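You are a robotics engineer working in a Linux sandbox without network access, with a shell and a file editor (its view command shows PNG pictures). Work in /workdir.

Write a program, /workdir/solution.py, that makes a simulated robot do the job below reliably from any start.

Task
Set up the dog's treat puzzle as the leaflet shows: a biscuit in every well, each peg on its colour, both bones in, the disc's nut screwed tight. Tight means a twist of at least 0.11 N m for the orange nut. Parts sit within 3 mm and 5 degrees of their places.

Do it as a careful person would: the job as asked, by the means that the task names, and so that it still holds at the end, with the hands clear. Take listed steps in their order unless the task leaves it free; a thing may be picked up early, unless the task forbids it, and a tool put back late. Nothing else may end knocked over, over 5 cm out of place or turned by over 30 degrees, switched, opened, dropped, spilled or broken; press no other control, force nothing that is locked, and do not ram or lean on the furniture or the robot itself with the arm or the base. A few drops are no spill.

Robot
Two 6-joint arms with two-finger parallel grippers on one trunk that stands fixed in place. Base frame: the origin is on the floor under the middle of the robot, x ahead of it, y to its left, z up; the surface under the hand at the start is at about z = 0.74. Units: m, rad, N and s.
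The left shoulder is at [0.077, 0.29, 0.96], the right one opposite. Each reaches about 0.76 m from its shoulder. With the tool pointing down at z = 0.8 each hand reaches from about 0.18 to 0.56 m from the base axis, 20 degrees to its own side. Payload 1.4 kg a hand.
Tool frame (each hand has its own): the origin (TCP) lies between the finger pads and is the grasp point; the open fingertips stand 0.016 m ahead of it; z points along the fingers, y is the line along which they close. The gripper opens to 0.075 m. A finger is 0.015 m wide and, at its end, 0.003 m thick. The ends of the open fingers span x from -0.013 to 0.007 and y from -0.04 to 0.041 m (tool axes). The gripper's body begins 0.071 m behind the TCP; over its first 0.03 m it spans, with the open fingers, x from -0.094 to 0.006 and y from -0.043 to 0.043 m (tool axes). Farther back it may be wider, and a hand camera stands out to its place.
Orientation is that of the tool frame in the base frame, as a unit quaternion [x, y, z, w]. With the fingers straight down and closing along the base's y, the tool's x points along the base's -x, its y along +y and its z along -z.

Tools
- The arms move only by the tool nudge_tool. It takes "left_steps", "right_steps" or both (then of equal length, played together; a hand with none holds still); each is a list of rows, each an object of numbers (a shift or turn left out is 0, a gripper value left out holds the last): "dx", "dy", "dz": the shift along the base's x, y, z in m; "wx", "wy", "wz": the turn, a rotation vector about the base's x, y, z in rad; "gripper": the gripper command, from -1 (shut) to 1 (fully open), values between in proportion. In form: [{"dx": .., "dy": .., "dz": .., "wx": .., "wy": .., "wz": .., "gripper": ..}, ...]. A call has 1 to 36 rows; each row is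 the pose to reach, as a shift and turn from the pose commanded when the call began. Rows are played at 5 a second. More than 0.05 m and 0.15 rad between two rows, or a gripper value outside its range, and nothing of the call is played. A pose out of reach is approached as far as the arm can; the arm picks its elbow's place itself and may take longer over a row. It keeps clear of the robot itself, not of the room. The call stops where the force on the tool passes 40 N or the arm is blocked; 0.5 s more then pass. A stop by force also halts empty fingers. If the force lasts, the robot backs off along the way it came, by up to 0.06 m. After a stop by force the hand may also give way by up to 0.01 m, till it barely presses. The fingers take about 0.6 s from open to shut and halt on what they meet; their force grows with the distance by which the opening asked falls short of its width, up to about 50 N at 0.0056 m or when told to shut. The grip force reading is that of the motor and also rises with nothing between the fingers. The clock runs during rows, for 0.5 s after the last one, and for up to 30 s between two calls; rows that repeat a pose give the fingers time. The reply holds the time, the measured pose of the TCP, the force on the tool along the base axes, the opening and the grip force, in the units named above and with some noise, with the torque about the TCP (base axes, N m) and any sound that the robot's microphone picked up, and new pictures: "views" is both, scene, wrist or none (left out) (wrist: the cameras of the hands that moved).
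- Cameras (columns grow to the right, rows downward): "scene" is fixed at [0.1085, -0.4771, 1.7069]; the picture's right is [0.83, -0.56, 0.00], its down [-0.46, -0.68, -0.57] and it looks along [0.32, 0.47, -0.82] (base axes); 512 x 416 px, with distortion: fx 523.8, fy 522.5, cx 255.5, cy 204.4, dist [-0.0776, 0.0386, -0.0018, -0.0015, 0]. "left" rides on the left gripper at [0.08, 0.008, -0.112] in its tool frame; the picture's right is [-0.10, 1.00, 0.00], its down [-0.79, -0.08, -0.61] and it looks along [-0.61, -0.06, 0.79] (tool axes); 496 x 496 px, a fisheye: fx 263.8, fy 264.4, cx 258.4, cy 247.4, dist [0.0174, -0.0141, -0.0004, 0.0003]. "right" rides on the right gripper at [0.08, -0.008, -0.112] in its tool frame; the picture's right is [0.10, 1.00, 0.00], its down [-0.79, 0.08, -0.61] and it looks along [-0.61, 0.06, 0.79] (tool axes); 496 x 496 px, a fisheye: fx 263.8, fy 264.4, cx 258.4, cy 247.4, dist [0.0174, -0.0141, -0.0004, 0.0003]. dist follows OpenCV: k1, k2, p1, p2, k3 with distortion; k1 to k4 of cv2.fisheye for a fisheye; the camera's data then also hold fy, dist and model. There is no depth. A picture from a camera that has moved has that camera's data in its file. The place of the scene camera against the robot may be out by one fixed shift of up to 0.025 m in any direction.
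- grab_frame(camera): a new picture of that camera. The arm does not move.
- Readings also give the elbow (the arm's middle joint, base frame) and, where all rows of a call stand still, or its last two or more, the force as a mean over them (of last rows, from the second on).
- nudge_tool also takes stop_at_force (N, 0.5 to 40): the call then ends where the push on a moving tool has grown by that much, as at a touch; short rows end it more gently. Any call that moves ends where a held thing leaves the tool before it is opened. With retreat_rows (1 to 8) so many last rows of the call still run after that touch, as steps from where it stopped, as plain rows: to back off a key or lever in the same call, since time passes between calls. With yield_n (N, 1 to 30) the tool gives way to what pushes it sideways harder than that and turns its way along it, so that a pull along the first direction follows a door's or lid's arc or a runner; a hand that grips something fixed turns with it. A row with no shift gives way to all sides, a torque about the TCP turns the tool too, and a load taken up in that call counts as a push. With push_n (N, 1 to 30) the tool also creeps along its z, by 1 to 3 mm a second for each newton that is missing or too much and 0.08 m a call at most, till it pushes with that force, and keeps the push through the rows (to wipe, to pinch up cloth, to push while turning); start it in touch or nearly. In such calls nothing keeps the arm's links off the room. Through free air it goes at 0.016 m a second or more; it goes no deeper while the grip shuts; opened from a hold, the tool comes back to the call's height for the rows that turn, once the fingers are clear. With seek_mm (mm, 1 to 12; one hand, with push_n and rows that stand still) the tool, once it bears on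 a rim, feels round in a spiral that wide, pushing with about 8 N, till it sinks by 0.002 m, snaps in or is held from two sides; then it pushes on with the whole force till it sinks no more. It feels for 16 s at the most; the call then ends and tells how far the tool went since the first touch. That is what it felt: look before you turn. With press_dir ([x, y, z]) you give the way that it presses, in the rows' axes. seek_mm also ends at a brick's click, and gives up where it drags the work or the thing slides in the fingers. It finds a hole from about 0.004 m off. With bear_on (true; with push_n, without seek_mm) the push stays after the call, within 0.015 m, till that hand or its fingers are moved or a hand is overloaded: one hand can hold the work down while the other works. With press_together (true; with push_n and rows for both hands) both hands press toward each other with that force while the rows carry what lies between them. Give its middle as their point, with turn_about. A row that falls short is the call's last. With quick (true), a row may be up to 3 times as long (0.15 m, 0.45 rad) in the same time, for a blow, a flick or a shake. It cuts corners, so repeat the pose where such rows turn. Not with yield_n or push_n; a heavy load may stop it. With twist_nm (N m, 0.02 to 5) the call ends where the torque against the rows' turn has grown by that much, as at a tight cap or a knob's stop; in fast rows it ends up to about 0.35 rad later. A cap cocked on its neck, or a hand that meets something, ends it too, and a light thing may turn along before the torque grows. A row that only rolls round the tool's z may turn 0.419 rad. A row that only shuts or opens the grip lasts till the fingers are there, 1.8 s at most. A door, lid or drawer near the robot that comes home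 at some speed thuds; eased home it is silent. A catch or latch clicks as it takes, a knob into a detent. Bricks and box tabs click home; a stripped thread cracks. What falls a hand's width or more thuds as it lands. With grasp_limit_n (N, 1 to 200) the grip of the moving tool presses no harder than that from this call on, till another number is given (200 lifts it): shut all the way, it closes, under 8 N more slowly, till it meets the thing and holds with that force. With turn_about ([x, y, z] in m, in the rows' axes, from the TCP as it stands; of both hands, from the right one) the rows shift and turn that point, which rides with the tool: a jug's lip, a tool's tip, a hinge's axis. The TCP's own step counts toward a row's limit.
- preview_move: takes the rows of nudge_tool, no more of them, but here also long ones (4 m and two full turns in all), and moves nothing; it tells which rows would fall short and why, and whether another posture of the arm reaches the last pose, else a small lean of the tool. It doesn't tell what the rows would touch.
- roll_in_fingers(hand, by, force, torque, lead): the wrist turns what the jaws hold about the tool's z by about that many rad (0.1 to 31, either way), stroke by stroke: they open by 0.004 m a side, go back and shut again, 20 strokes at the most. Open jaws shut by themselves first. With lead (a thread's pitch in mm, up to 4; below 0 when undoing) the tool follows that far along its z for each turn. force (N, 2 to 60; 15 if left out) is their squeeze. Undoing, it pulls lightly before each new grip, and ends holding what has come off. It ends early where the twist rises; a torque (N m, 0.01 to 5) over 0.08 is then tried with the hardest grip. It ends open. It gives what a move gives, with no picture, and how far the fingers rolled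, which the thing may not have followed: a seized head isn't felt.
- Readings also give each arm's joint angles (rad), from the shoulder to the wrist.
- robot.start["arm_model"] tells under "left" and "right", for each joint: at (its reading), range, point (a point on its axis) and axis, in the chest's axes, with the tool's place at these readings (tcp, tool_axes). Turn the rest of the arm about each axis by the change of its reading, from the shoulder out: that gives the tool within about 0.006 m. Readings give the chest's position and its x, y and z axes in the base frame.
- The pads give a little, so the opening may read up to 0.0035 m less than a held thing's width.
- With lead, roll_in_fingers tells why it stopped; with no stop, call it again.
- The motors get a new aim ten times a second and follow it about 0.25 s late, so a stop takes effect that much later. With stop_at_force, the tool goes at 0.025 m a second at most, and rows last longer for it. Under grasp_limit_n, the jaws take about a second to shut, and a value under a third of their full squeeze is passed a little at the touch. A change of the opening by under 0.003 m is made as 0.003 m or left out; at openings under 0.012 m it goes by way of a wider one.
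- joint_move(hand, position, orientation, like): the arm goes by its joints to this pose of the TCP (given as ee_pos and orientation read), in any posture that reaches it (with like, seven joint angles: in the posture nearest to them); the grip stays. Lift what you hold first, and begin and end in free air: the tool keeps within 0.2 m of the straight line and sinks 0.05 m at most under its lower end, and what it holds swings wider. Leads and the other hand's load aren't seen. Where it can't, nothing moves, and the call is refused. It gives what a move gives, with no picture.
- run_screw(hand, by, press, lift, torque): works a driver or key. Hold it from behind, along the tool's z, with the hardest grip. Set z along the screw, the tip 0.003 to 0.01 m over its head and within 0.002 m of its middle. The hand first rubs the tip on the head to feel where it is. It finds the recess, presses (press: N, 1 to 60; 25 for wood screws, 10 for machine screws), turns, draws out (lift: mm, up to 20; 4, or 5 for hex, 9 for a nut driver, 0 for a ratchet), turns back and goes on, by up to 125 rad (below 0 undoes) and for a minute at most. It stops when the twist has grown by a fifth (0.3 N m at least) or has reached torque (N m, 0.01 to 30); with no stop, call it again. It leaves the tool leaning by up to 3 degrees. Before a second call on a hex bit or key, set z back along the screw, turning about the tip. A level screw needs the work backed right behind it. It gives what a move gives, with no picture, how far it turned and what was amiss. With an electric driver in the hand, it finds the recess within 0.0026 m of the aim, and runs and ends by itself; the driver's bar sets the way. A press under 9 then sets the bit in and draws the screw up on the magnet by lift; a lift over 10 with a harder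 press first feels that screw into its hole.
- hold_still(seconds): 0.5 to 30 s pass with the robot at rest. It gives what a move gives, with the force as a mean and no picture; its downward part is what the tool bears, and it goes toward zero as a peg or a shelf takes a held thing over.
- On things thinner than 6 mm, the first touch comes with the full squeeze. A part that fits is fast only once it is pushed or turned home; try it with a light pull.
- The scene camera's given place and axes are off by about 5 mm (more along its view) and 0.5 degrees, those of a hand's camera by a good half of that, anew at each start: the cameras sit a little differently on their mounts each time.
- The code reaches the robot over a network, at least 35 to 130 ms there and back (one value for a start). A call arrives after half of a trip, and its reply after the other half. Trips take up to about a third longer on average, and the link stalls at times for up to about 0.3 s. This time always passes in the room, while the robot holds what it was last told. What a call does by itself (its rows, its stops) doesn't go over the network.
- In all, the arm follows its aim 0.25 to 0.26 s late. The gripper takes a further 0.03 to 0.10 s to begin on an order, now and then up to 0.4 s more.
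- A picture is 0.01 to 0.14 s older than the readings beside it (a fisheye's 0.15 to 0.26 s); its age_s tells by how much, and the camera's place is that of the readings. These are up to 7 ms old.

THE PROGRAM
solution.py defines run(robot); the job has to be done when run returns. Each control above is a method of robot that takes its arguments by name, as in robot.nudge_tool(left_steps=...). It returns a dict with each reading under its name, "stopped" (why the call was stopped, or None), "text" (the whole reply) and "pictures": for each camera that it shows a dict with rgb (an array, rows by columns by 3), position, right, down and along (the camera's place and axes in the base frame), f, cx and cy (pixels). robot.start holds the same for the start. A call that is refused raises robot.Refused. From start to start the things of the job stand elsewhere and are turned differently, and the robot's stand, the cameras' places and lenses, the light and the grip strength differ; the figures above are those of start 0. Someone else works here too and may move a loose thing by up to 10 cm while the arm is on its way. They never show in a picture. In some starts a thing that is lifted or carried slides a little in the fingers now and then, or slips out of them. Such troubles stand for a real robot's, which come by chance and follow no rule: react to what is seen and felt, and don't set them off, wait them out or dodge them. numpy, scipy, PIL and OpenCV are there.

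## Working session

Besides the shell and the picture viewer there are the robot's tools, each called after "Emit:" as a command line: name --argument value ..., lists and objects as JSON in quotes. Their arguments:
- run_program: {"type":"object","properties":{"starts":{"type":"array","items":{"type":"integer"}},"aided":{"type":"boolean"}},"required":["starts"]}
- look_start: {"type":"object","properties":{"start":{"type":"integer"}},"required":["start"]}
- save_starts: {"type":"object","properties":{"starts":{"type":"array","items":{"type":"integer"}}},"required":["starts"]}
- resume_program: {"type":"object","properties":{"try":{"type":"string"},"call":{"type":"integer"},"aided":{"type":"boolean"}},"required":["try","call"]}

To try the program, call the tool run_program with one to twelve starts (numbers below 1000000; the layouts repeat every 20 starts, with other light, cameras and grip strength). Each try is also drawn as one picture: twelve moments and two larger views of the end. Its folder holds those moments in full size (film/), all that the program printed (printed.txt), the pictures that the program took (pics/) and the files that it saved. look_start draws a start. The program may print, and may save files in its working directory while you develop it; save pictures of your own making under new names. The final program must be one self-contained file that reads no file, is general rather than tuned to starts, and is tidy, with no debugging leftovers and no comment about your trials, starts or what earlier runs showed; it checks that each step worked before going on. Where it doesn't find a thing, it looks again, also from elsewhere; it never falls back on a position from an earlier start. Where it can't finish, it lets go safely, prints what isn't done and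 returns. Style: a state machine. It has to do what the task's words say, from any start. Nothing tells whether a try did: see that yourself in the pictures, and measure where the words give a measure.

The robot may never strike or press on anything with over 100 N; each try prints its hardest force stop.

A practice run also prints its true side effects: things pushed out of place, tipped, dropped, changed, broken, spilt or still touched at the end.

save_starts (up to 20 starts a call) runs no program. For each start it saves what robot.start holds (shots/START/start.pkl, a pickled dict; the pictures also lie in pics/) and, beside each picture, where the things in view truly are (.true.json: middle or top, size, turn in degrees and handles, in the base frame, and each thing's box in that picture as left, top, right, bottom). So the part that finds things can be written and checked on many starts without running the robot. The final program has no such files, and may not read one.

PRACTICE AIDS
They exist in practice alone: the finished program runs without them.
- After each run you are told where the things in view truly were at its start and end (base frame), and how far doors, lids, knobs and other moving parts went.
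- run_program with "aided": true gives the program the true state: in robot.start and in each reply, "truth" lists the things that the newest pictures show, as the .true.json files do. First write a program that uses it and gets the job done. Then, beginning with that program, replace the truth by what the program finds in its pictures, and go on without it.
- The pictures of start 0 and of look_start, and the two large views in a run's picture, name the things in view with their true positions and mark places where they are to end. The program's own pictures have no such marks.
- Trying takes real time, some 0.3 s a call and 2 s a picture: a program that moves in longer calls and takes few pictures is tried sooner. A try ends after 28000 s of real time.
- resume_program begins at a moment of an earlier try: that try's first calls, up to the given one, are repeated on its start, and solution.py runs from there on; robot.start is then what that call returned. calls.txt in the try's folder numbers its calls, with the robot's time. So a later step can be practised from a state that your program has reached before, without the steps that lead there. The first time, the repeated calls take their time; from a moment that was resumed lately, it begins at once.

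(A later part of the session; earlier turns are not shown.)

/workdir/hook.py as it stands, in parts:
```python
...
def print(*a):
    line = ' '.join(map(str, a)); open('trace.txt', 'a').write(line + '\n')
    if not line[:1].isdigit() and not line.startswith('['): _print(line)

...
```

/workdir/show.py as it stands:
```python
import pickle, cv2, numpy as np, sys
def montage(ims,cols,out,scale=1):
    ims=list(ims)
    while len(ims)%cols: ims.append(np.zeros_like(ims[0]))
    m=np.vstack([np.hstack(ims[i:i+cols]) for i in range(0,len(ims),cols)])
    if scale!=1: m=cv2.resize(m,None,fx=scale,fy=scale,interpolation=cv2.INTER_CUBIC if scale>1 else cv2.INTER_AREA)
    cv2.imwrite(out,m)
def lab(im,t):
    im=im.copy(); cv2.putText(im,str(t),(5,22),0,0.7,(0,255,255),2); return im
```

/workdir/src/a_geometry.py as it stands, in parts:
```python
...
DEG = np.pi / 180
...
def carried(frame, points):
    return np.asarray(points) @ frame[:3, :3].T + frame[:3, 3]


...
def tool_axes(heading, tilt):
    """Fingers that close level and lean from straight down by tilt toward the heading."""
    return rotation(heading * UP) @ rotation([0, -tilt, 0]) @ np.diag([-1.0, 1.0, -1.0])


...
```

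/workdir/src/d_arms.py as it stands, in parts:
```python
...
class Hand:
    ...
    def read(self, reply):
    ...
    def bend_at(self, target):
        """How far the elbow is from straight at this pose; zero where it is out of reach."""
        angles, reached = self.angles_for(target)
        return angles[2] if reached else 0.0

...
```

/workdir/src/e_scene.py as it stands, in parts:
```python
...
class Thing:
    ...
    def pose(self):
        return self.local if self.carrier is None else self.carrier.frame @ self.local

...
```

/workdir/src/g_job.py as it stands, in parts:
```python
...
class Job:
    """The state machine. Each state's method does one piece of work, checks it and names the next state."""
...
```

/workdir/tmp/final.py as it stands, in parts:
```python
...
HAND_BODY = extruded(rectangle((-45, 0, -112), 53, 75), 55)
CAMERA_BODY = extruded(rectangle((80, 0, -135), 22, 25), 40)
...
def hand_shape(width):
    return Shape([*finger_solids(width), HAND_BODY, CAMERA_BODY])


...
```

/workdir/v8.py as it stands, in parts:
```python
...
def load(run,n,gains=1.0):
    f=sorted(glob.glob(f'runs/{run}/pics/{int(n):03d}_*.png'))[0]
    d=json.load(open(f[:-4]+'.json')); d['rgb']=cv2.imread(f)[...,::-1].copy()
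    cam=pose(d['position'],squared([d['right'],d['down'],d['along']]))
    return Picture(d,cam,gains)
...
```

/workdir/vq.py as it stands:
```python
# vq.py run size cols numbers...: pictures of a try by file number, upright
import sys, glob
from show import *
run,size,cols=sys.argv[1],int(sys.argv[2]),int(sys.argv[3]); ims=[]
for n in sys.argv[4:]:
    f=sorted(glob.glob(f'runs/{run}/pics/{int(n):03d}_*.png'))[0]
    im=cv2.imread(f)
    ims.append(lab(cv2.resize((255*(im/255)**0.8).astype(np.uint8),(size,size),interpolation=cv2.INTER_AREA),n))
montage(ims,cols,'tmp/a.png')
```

View /workdir/tmp/a.png

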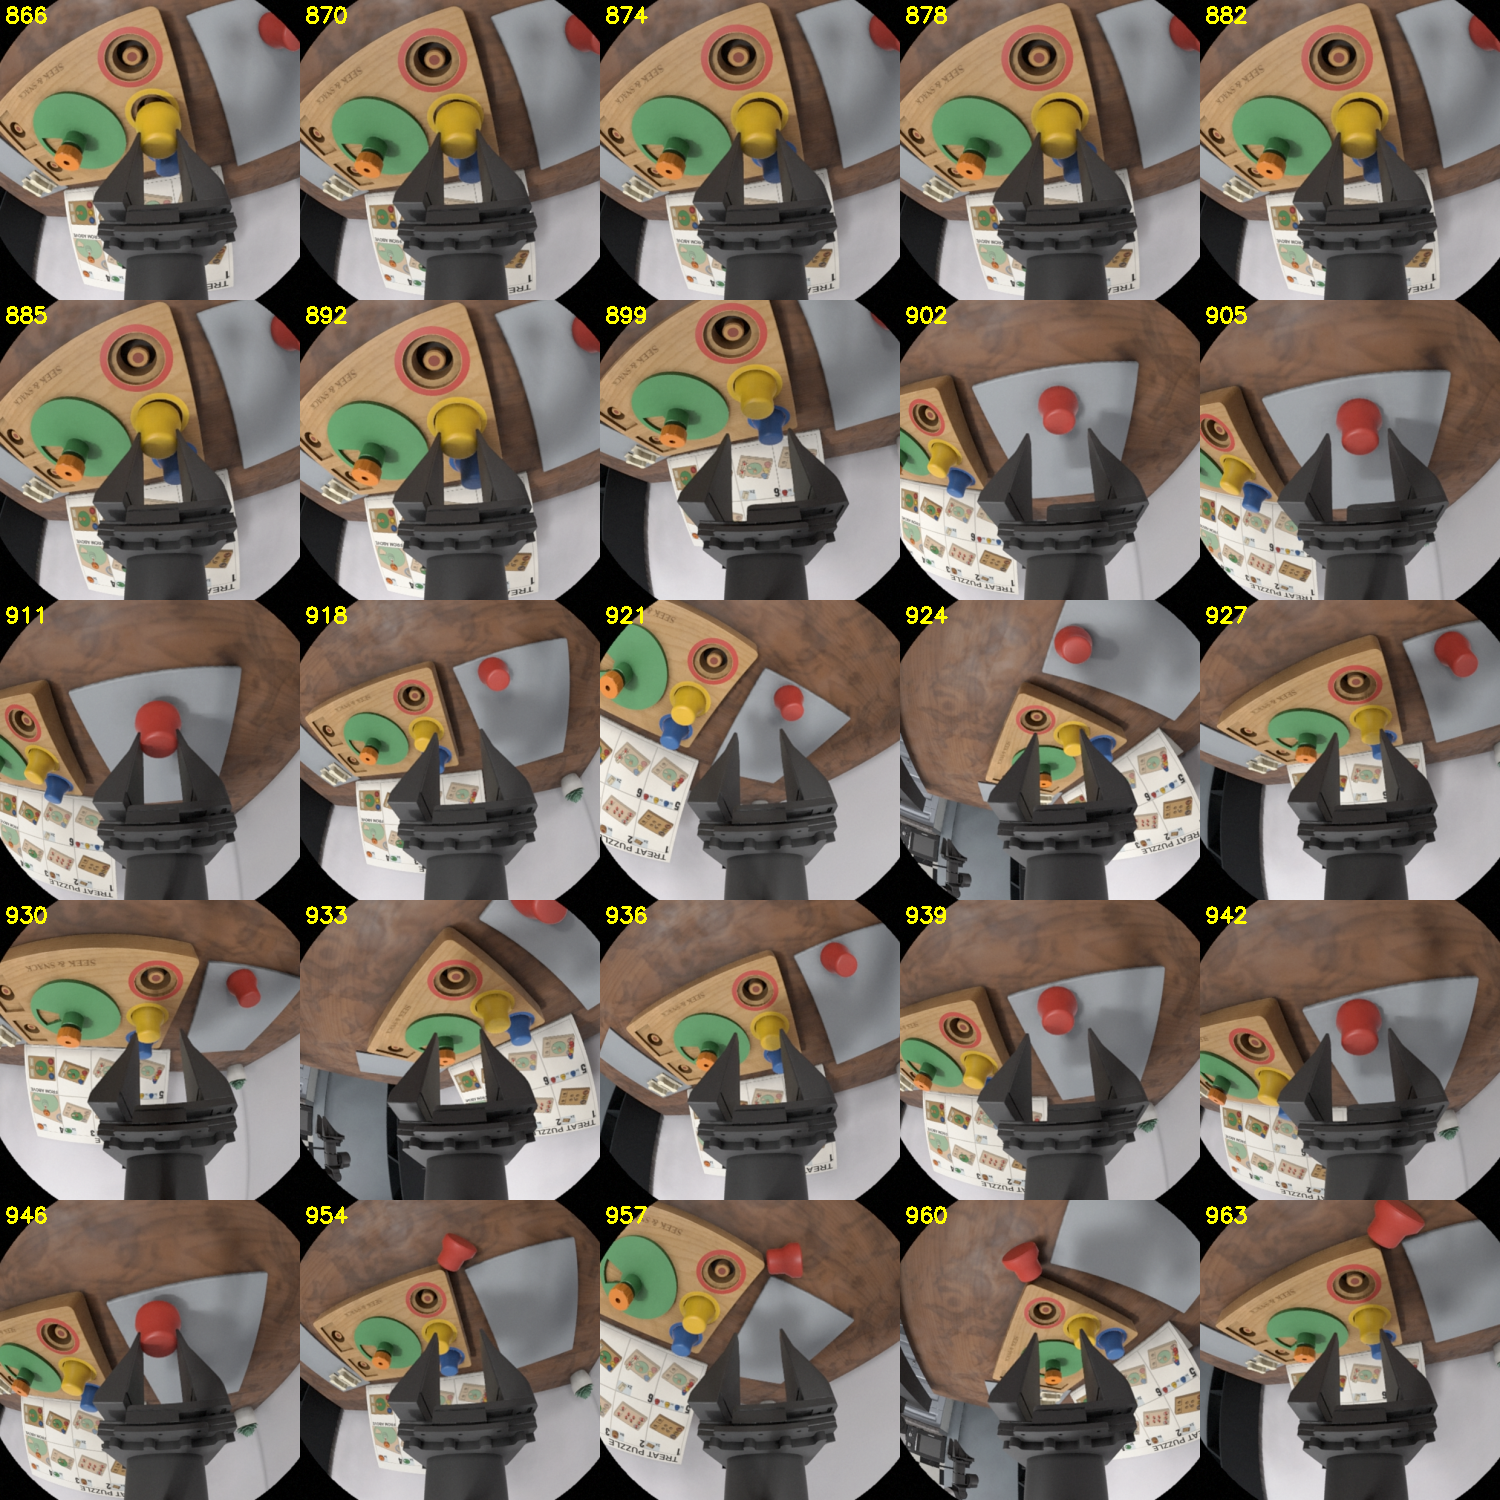

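```bash
cd /workdir; for d in runs/02[3-8]_* runs/03[127]_* runs/040_*; do n=$(grep -c "left the tool\|slipped" $d/printed.txt 2>/dev/null); [ "${n:-0}" != 0 ] && { echo "$d:"; grep "left the tool\|slipped" $d/printed.txt | cut -c1-90; }; done; ls -d runs/02[3-8]_* runs/03[127]_* runs/040_* | wc -l; python3 - <<'EOF'
import pickle
s=pickle.load(open('shots/46/start.pkl','rb')); print(s['arm_model']['left']['range'])
EOF
grep -n "def tool_axes" -A10 src/a_geometry.py; grep -n "def heading_of" -A5 src/a_geometry.py; grep -n "def yaw_of" -A5 src/a_geometry.py;  grep -n "def lean_of" -A5 src/a_geometry.py; sed -n 95,193p src/a_geometry.py; cut -c1-170 x6.py
```

```text
runs/026_start17:
Setback at a biscuit in every well: the held thing left the tool
Setback at the disc on its stud: the held thing left the tool
Setback at the nut on the stud: the held thing left the tool
Setback at each peg on its colour: the held thing left the tool
Setback at both bones in: the held thing left the tool
runs/026_start18:
Setback at a biscuit in every well: the held thing left the tool
Setback at a biscuit in every well: the held thing left the tool
Setback at a biscuit in every well: the held thing left the tool
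Setback at a biscuit in every well: the held thing left the tool
Setback at the disc on its stud: the held thing left the tool
Setback at the nut on the stud: the held thing left the tool
Setback at each peg on its colour: the held thing left the tool
Setback at each peg on its colour: the held thing left the tool
Setback at both bones in: the held thing left the tool
runs/026_start19:
Setback at a biscuit in every well: the held thing left the tool
Setback at a biscuit in every well: the held thing left the tool
runs/027_start0:
Setback at a biscuit in every well: the held thing left the tool
Setback at a biscuit in every well: the held thing left the tool
Setback at a biscuit in every well: the held thing left the tool
Setback at a biscuit in every well: the held thing left the tool
Setback at the disc on its stud: the held thing left the tool
Setback at each peg on its colour: the held thing left the tool
Setback at both bones in: the held thing left the tool
runs/027_start18:
Setback at a biscuit in every well: the held thing left the tool
Setback at a biscuit in every well: the held thing left the tool
Setback at a biscuit in every well: the held thing left the tool
Setback at a biscuit in every well: the held thing left the tool
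Setback at a biscuit in every well: the held thing left the tool
Setback at a biscuit in every well: the held thing left the tool
runs/027_start19:
Setback at a biscuit in every well: the held thing left the tool
Setback at a biscuit in every well: the held thing left the tool
Setback at a biscuit in every well: the held thing left the tool
Setback at a biscuit in every well: the held thing left the tool
Setback at the disc on its stud: the held thing left the tool
Setback at the nut on the stud: the held thing left the tool
runs/028_start21:
Setback at each peg on its colour: stopped in row 9 (left hand): the held thing left the t
runs/031_start25:
Setback at each peg on its colour: stopped in row 5 (left hand): the held thing left the t
runs/032_start36:
Setback at each peg on its colour: stopped in row 5 (left hand): the held thing left the t
runs/037_start54:
Setback at the nut on the stud: stopped in row 6 (right hand): the held thing left the too
runs/040_start58:
Setback at the nut on the stud: stopped in row 12 (right hand): the held thing left the to
Setback at each peg on its colour: the yellow peg has slipped
runs/040_start66:
Setback at each peg on its colour: stopped in row 3 (left hand): the held thing left the t
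Setback at each peg on its colour: stopped in row 7 (left hand): the held thing left the t
Setback at each peg on its colour: stopped in row 6 (left hand): the held thing left the t
65
[[-2.58309, 3.01942], [-1.53589, 2.05949], [0.0, 0.0], [0.03491, 3.05433], [-1.53589, 1.53589], [0.03491, 3.10669], [-2.05949, 2.05949]]
98:def tool_axes(heading, tilt):
99-    """Fingers that close level and lean from straight down by tilt toward the heading."""
100-    return rotation(heading * UP) @ rotation([0, -tilt, 0]) @ np.diag([-1.0, 1.0, -1.0])
101-
102-
103-# ---------------------------------------------------------------- shapes
104-
105-def circle(middle, radius, count=36):
106-    angles = np.arange(count) * 2 * np.pi / count
107-    return np.add(middle, radius * np.stack([np.cos(angles), np.sin(angles), 0 * angles], -1))
108-
94:def heading_of(tool):
95-    return np.arctan2(-tool[0, 1], tool[1, 1])
96-
97-
98-def tool_axes(heading, tilt):
99-    """Fingers that close level and lean from straight down by tilt toward the heading."""
74:def yaw_of(frame):
75-    return np.arctan2(frame[1, 0] - frame[0, 1], frame[0, 0] + frame[1, 1])
76-
77-
78-def lean_of(frame):
79-    return np.arccos(np.clip(frame[2, 2], -1, 1))
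78:def lean_of(frame):
79-    return np.arccos(np.clip(frame[2, 2], -1, 1))
80-
81-
82-def wrapped(angle, period=2 * np.pi):
83-    return (angle + period / 2) % period - period / 2
    return np.arctan2(-tool[0, 1], tool[1, 1])


def tool_axes(heading, tilt):
    """Fingers that close level and lean from straight down by tilt toward the heading."""
    return rotation(heading * UP) @ rotation([0, -tilt, 0]) @ np.diag([-1.0, 1.0, -1.0])


# ---------------------------------------------------------------- shapes

def circle(middle, radius, count=36):
    angles = np.arange(count) * 2 * np.pi / count
    return np.add(middle, radius * np.stack([np.cos(angles), np.sin(angles), 0 * angles], -1))


def rectangle(middle, half_x, half_y):
    return np.add(middle, np.array([[1, -1, 0], [1, 1, 0], [-1, 1, 0], [-1, -1, 0]]) * [half_x, half_y, 0])


def dotted(starts, ends, spacing):
    """Evenly spaced points on the line segments, with the index of each one's segment."""
    spans = length(ends - starts)
    totals = np.cumsum(spans)
    marks = np.arange(spacing / 2, totals[-1], spacing)
    index = np.searchsorted(totals, marks)
    back = (totals[index] - marks) / spans[index]
    return ends[index] + back[:, None] * (starts - ends)[index], index


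class Solid:
    """A convex body."""

    def __init__(self, *point_sets):
        self.points = np.vstack(point_sets)
        hull = ConvexHull(self.points)
        self.planes, face = np.unique(hull.equations.round(7), axis=0, return_inverse=True)
        edges = [(*np.delete(hull.simplices[i], k), face[i], face[j])
                 for i, neighbours in enumerate(hull.neighbors) for k, j in enumerate(neighbours)
                 if face[i] < face[j]]
        self.edges = np.array(edges)

    def skin(self, spacing):
        """The corners, and points along the edges that are much longer than the spacing."""
        starts, ends = self.points[self.edges[:, :2].T]
        long = length(ends - starts) > 5 * spacing
        return np.vstack([self.points, dotted(starts[long], ends[long], spacing)[0]]) if long.any() else self.points

    def outline(self, eye, spacing):
        """Points of the silhouette seen from the eye, with its direction and outward normal there."""
        faces_eye = self.planes[:, :3] @ eye + self.planes[:, 3] > 0
        edges = self.edges[faces_eye[self.edges[:, 2]] != faces_eye[self.edges[:, 3]]]
        if not len(edges):
            return np.zeros((3, 0, 3))
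        starts, ends = self.points[edges[:, 0]], self.points[edges[:, 1]]
        points, index = dotted(starts, ends, spacing)
        along = unit(ends - starts)[index]
        outward = unit(np.cross(along, points - eye))
        outward *= np.sign(np.sum(outward * (points - self.points.mean(0)), 1))[:, None]
        return np.array([points, along, outward])

    def entry(self, eye, points, grown=0.0):
        """Where each ray from the eye enters the body, as a share of the way to its point."""
        gap = self.planes[:, :3] @ eye + self.planes[:, 3] - grown
        rate = (points - eye) @ self.planes[:, :3].T
        share = -gap / np.where(abs(rate) < 1e-12, 1e-12, rate)
        enters = np.where(rate < 0, share, 0).max(1)
        leaves = np.where(rate >= 0, share, np.inf).min(1)
        return np.where(enters < leaves, enters, np.inf)

    def gap(self, points):
        """About how far the points are outside the body; below zero inside."""
        return (points @ self.planes[:, :3].T + self.planes[:, 3]).max(1)


def lathed(*profile, middle=(0, 0)):
    """The convex body of revolution through the (radius, height) pairs, given in mm."""
    return Solid(*[circle((*middle, height), radius) * MM for radius, height in profile])


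def extruded(outline, height):
    return Solid(outline * MM, (outline + height * UP) * MM)


class Mark:
    """A closed line on a level face, anticlockwise from above, across which the cue rises outward."""

    def __init__(self, corners, cue, facing=1, wall=0):
        self.starts = np.asarray(corners) * MM
        self.ends = np.roll(self.starts, -1, 0)
        self.cue, self.facing, self.wall = cue, facing, wall * MM

    def outline(self, eye, spacing):
        if self.facing * unit(eye - self.starts.mean(0))[2] < 0.2:
            return np.zeros((3, 0, 3))
        points, index = dotted(self.starts, self.ends, spacing)
        along = unit(self.ends - self.starts)[index]
        outward = np.cross(along, UP)
        wall_shows = np.sum(outward * (eye - points), 1) < 0
        return np.array([points - np.outer(wall_shows, self.facing * self.wall * UP), along, outward])

CHANCES = {'biscuit': 0.6, 'disc': 0.8, 'nut': 0.6, 'bone': 0.7, 'red peg': 0.7, 'blue peg': 0.7, 'yellow peg': 0.7}
def run(robot):
    job = Job(robot)
    rng = np.random.default_rng(int(1e4 * abs(robot.start['right_ee_pos'][0] + robot.start['left_ft_force'][0] + robot.start['right_ft_force'][1])))
    state = dict(last=False)
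    play = Hand.play
    def dropping(hand, commands, grip=None, **options):
        held = job.worker.held
        far = held and length(step_to(hand.command, commands[-1])[:2]) > 0.05
        if far and not job.retrying and rng.random() < CHANCES[held.shape.name]:
            k = int(rng.uniform(0.15, 0.9) * len(commands))
            rows = [dict(zip(("dx", "dy", "dz", "wx", "wy", "wz"), step_to(hand.command, c).tolist())) for c in commands[:k + 2]]
            rows[k - 1]['gripper'] = float(2 * (hand.width + 0.009) / OPEN_WIDTH - 1)
            hand.read(robot.nudge_tool(**{hand.side + '_steps': rows}))
            hand.command = hand.reading
            trace('DROP', held, held.pose[:3, 3], k, len(commands))
            hand.width = 0.0
            state['last'] = held.shape.name
            return 'the held thing left the tool'
        return play(hand, commands, grip, **options)
    Hand.play = dropping
    recover = job.recover
    def recovering():
        recover()
        name = (state['last'] or job.sought.name).replace('bone', 'bone lid')
        trace('truth', None, [], [(np.round(np.array(t['centre']) * 1000).astype(int).tolist(), t['tilt']) for t in TRUTH if name in t['name'] and (t['tilt'] or name != '
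        trace('known', None, [], [(np.round(t.middle * 1000).astype(int).tolist(), round(lean_of(t.pose) / DEG) + 90 * (t.shape is LYING_BISCUIT)) for t in job.scene.loos
        state['last'] = False
    job.recover = recovering
    job.run()
```

```bash
cd /workdir; python3 vq.py 040_start66 372 4 969 972 996 999 1039 1075 1080 1115 1142 1146 1158 1162 2>&1 | tail -3
```

```text
(no output)
```

View /workdir/tmp/a.png

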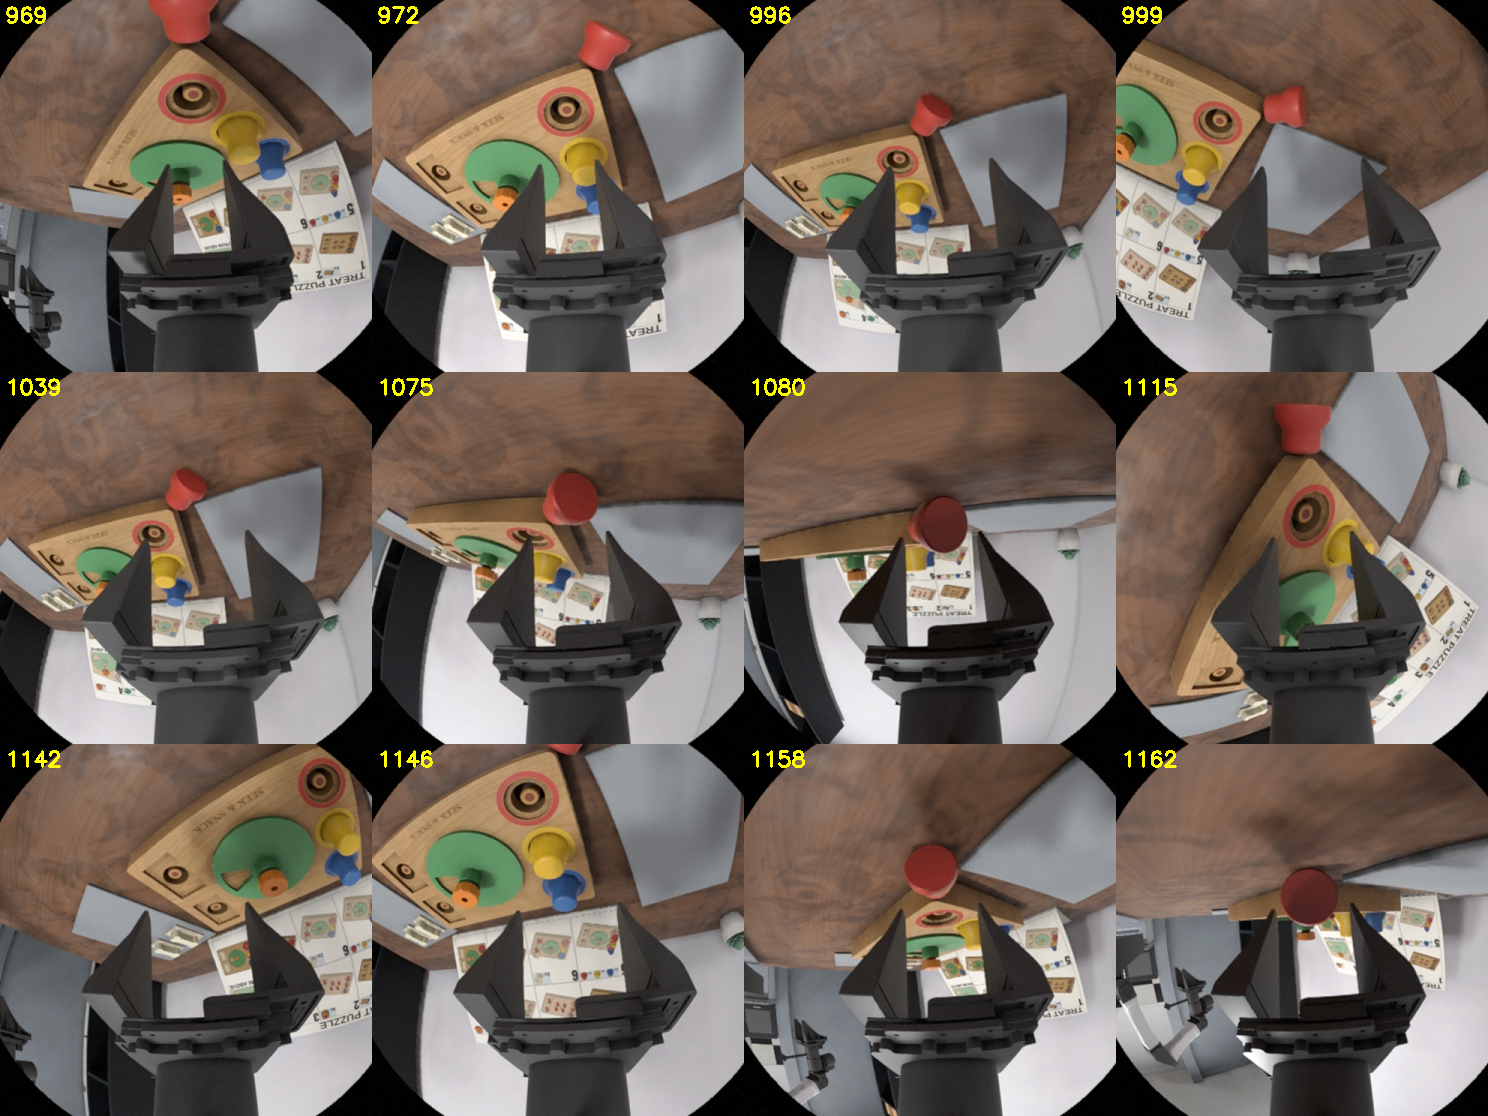

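```bash
cd /workdir; python3 - <<'EOF'
exec(open('v8.py').read().split("if __name__")[0])
import pickle, types
R=types.SimpleNamespace(start=pickle.load(open('shots/46/start.pkl','rb')),Refused=KeyError)
job=Job(R); h=job.workers[0].hand
for r in (0.18,0.22,0.26,0.30,0.34,0.38,0.42,0.46):
    row=[]
    for a in (0,45,90,-45,-90):
        ok=[t for t in range(-60,61,3) if all(h.bend_at(pose(h.shoulder*[1,1,0]+[r,0,z],tool_axes(a*DEG,t*DEG)))>0.65 for z in (0.765,0.81))]
        row.append((a,(min(ok),max(ok)) if ok else None))
    print(r,row)
S=hand_shape(0.066)
for t in (-45,-40,-35,-30,-25,35,40,45,50,55):
    print(t,round(1000*carried(pose((0,0,0),tool_axes(0,t*DEG)),np.vstack([HAND_BODY.points,CAMERA_BODY.points])+[0,0,-0.0067])[:,2].min()),end='; ')
EOF
```

```text
0.18 [(0, (-57, 21)), (45, (-60, 30)), (90, (-60, 33)), (-45, (-60, 30)), (-90, (-60, 33))]
0.22 [(0, (-48, 30)), (45, (-57, 60)), (90, (-60, 36)), (-45, (-57, 60)), (-90, (-60, 36))]
0.26 [(0, (-42, 39)), (45, (-51, 60)), (90, (-60, 39)), (-45, (-51, 60)), (-90, (-60, 39))]
0.3 [(0, (-33, 51)), (45, (-42, 60)), (90, (-60, 42)), (-45, (-42, 60)), (-90, (-60, 42))]
0.34 [(0, (-27, 60)), (45, (-36, 60)), (90, (-60, 45)), (-45, (-36, 60)), (-90, (-60, 45))]
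0.38 [(0, (-21, 60)), (45, (-27, 60)), (90, (-60, 48)), (-45, (-27, 60)), (-90, (-60, 48))]
0.42 [(0, (-12, 60)), (45, (-21, 60)), (90, (-60, 51)), (-45, (-21, 60)), (-90, (-60, 51))]
0.46 [(0, (-3, 60)), (45, (-9, 60)), (90, (-54, 54)), (-45, (-9, 60)), (-90, (-54, 54))]
-45 -24; -40 -14; -35 -4; -30 6; -25 16; 35 25; 40 12; 45 0; 50 -13; 55 -25; 
```

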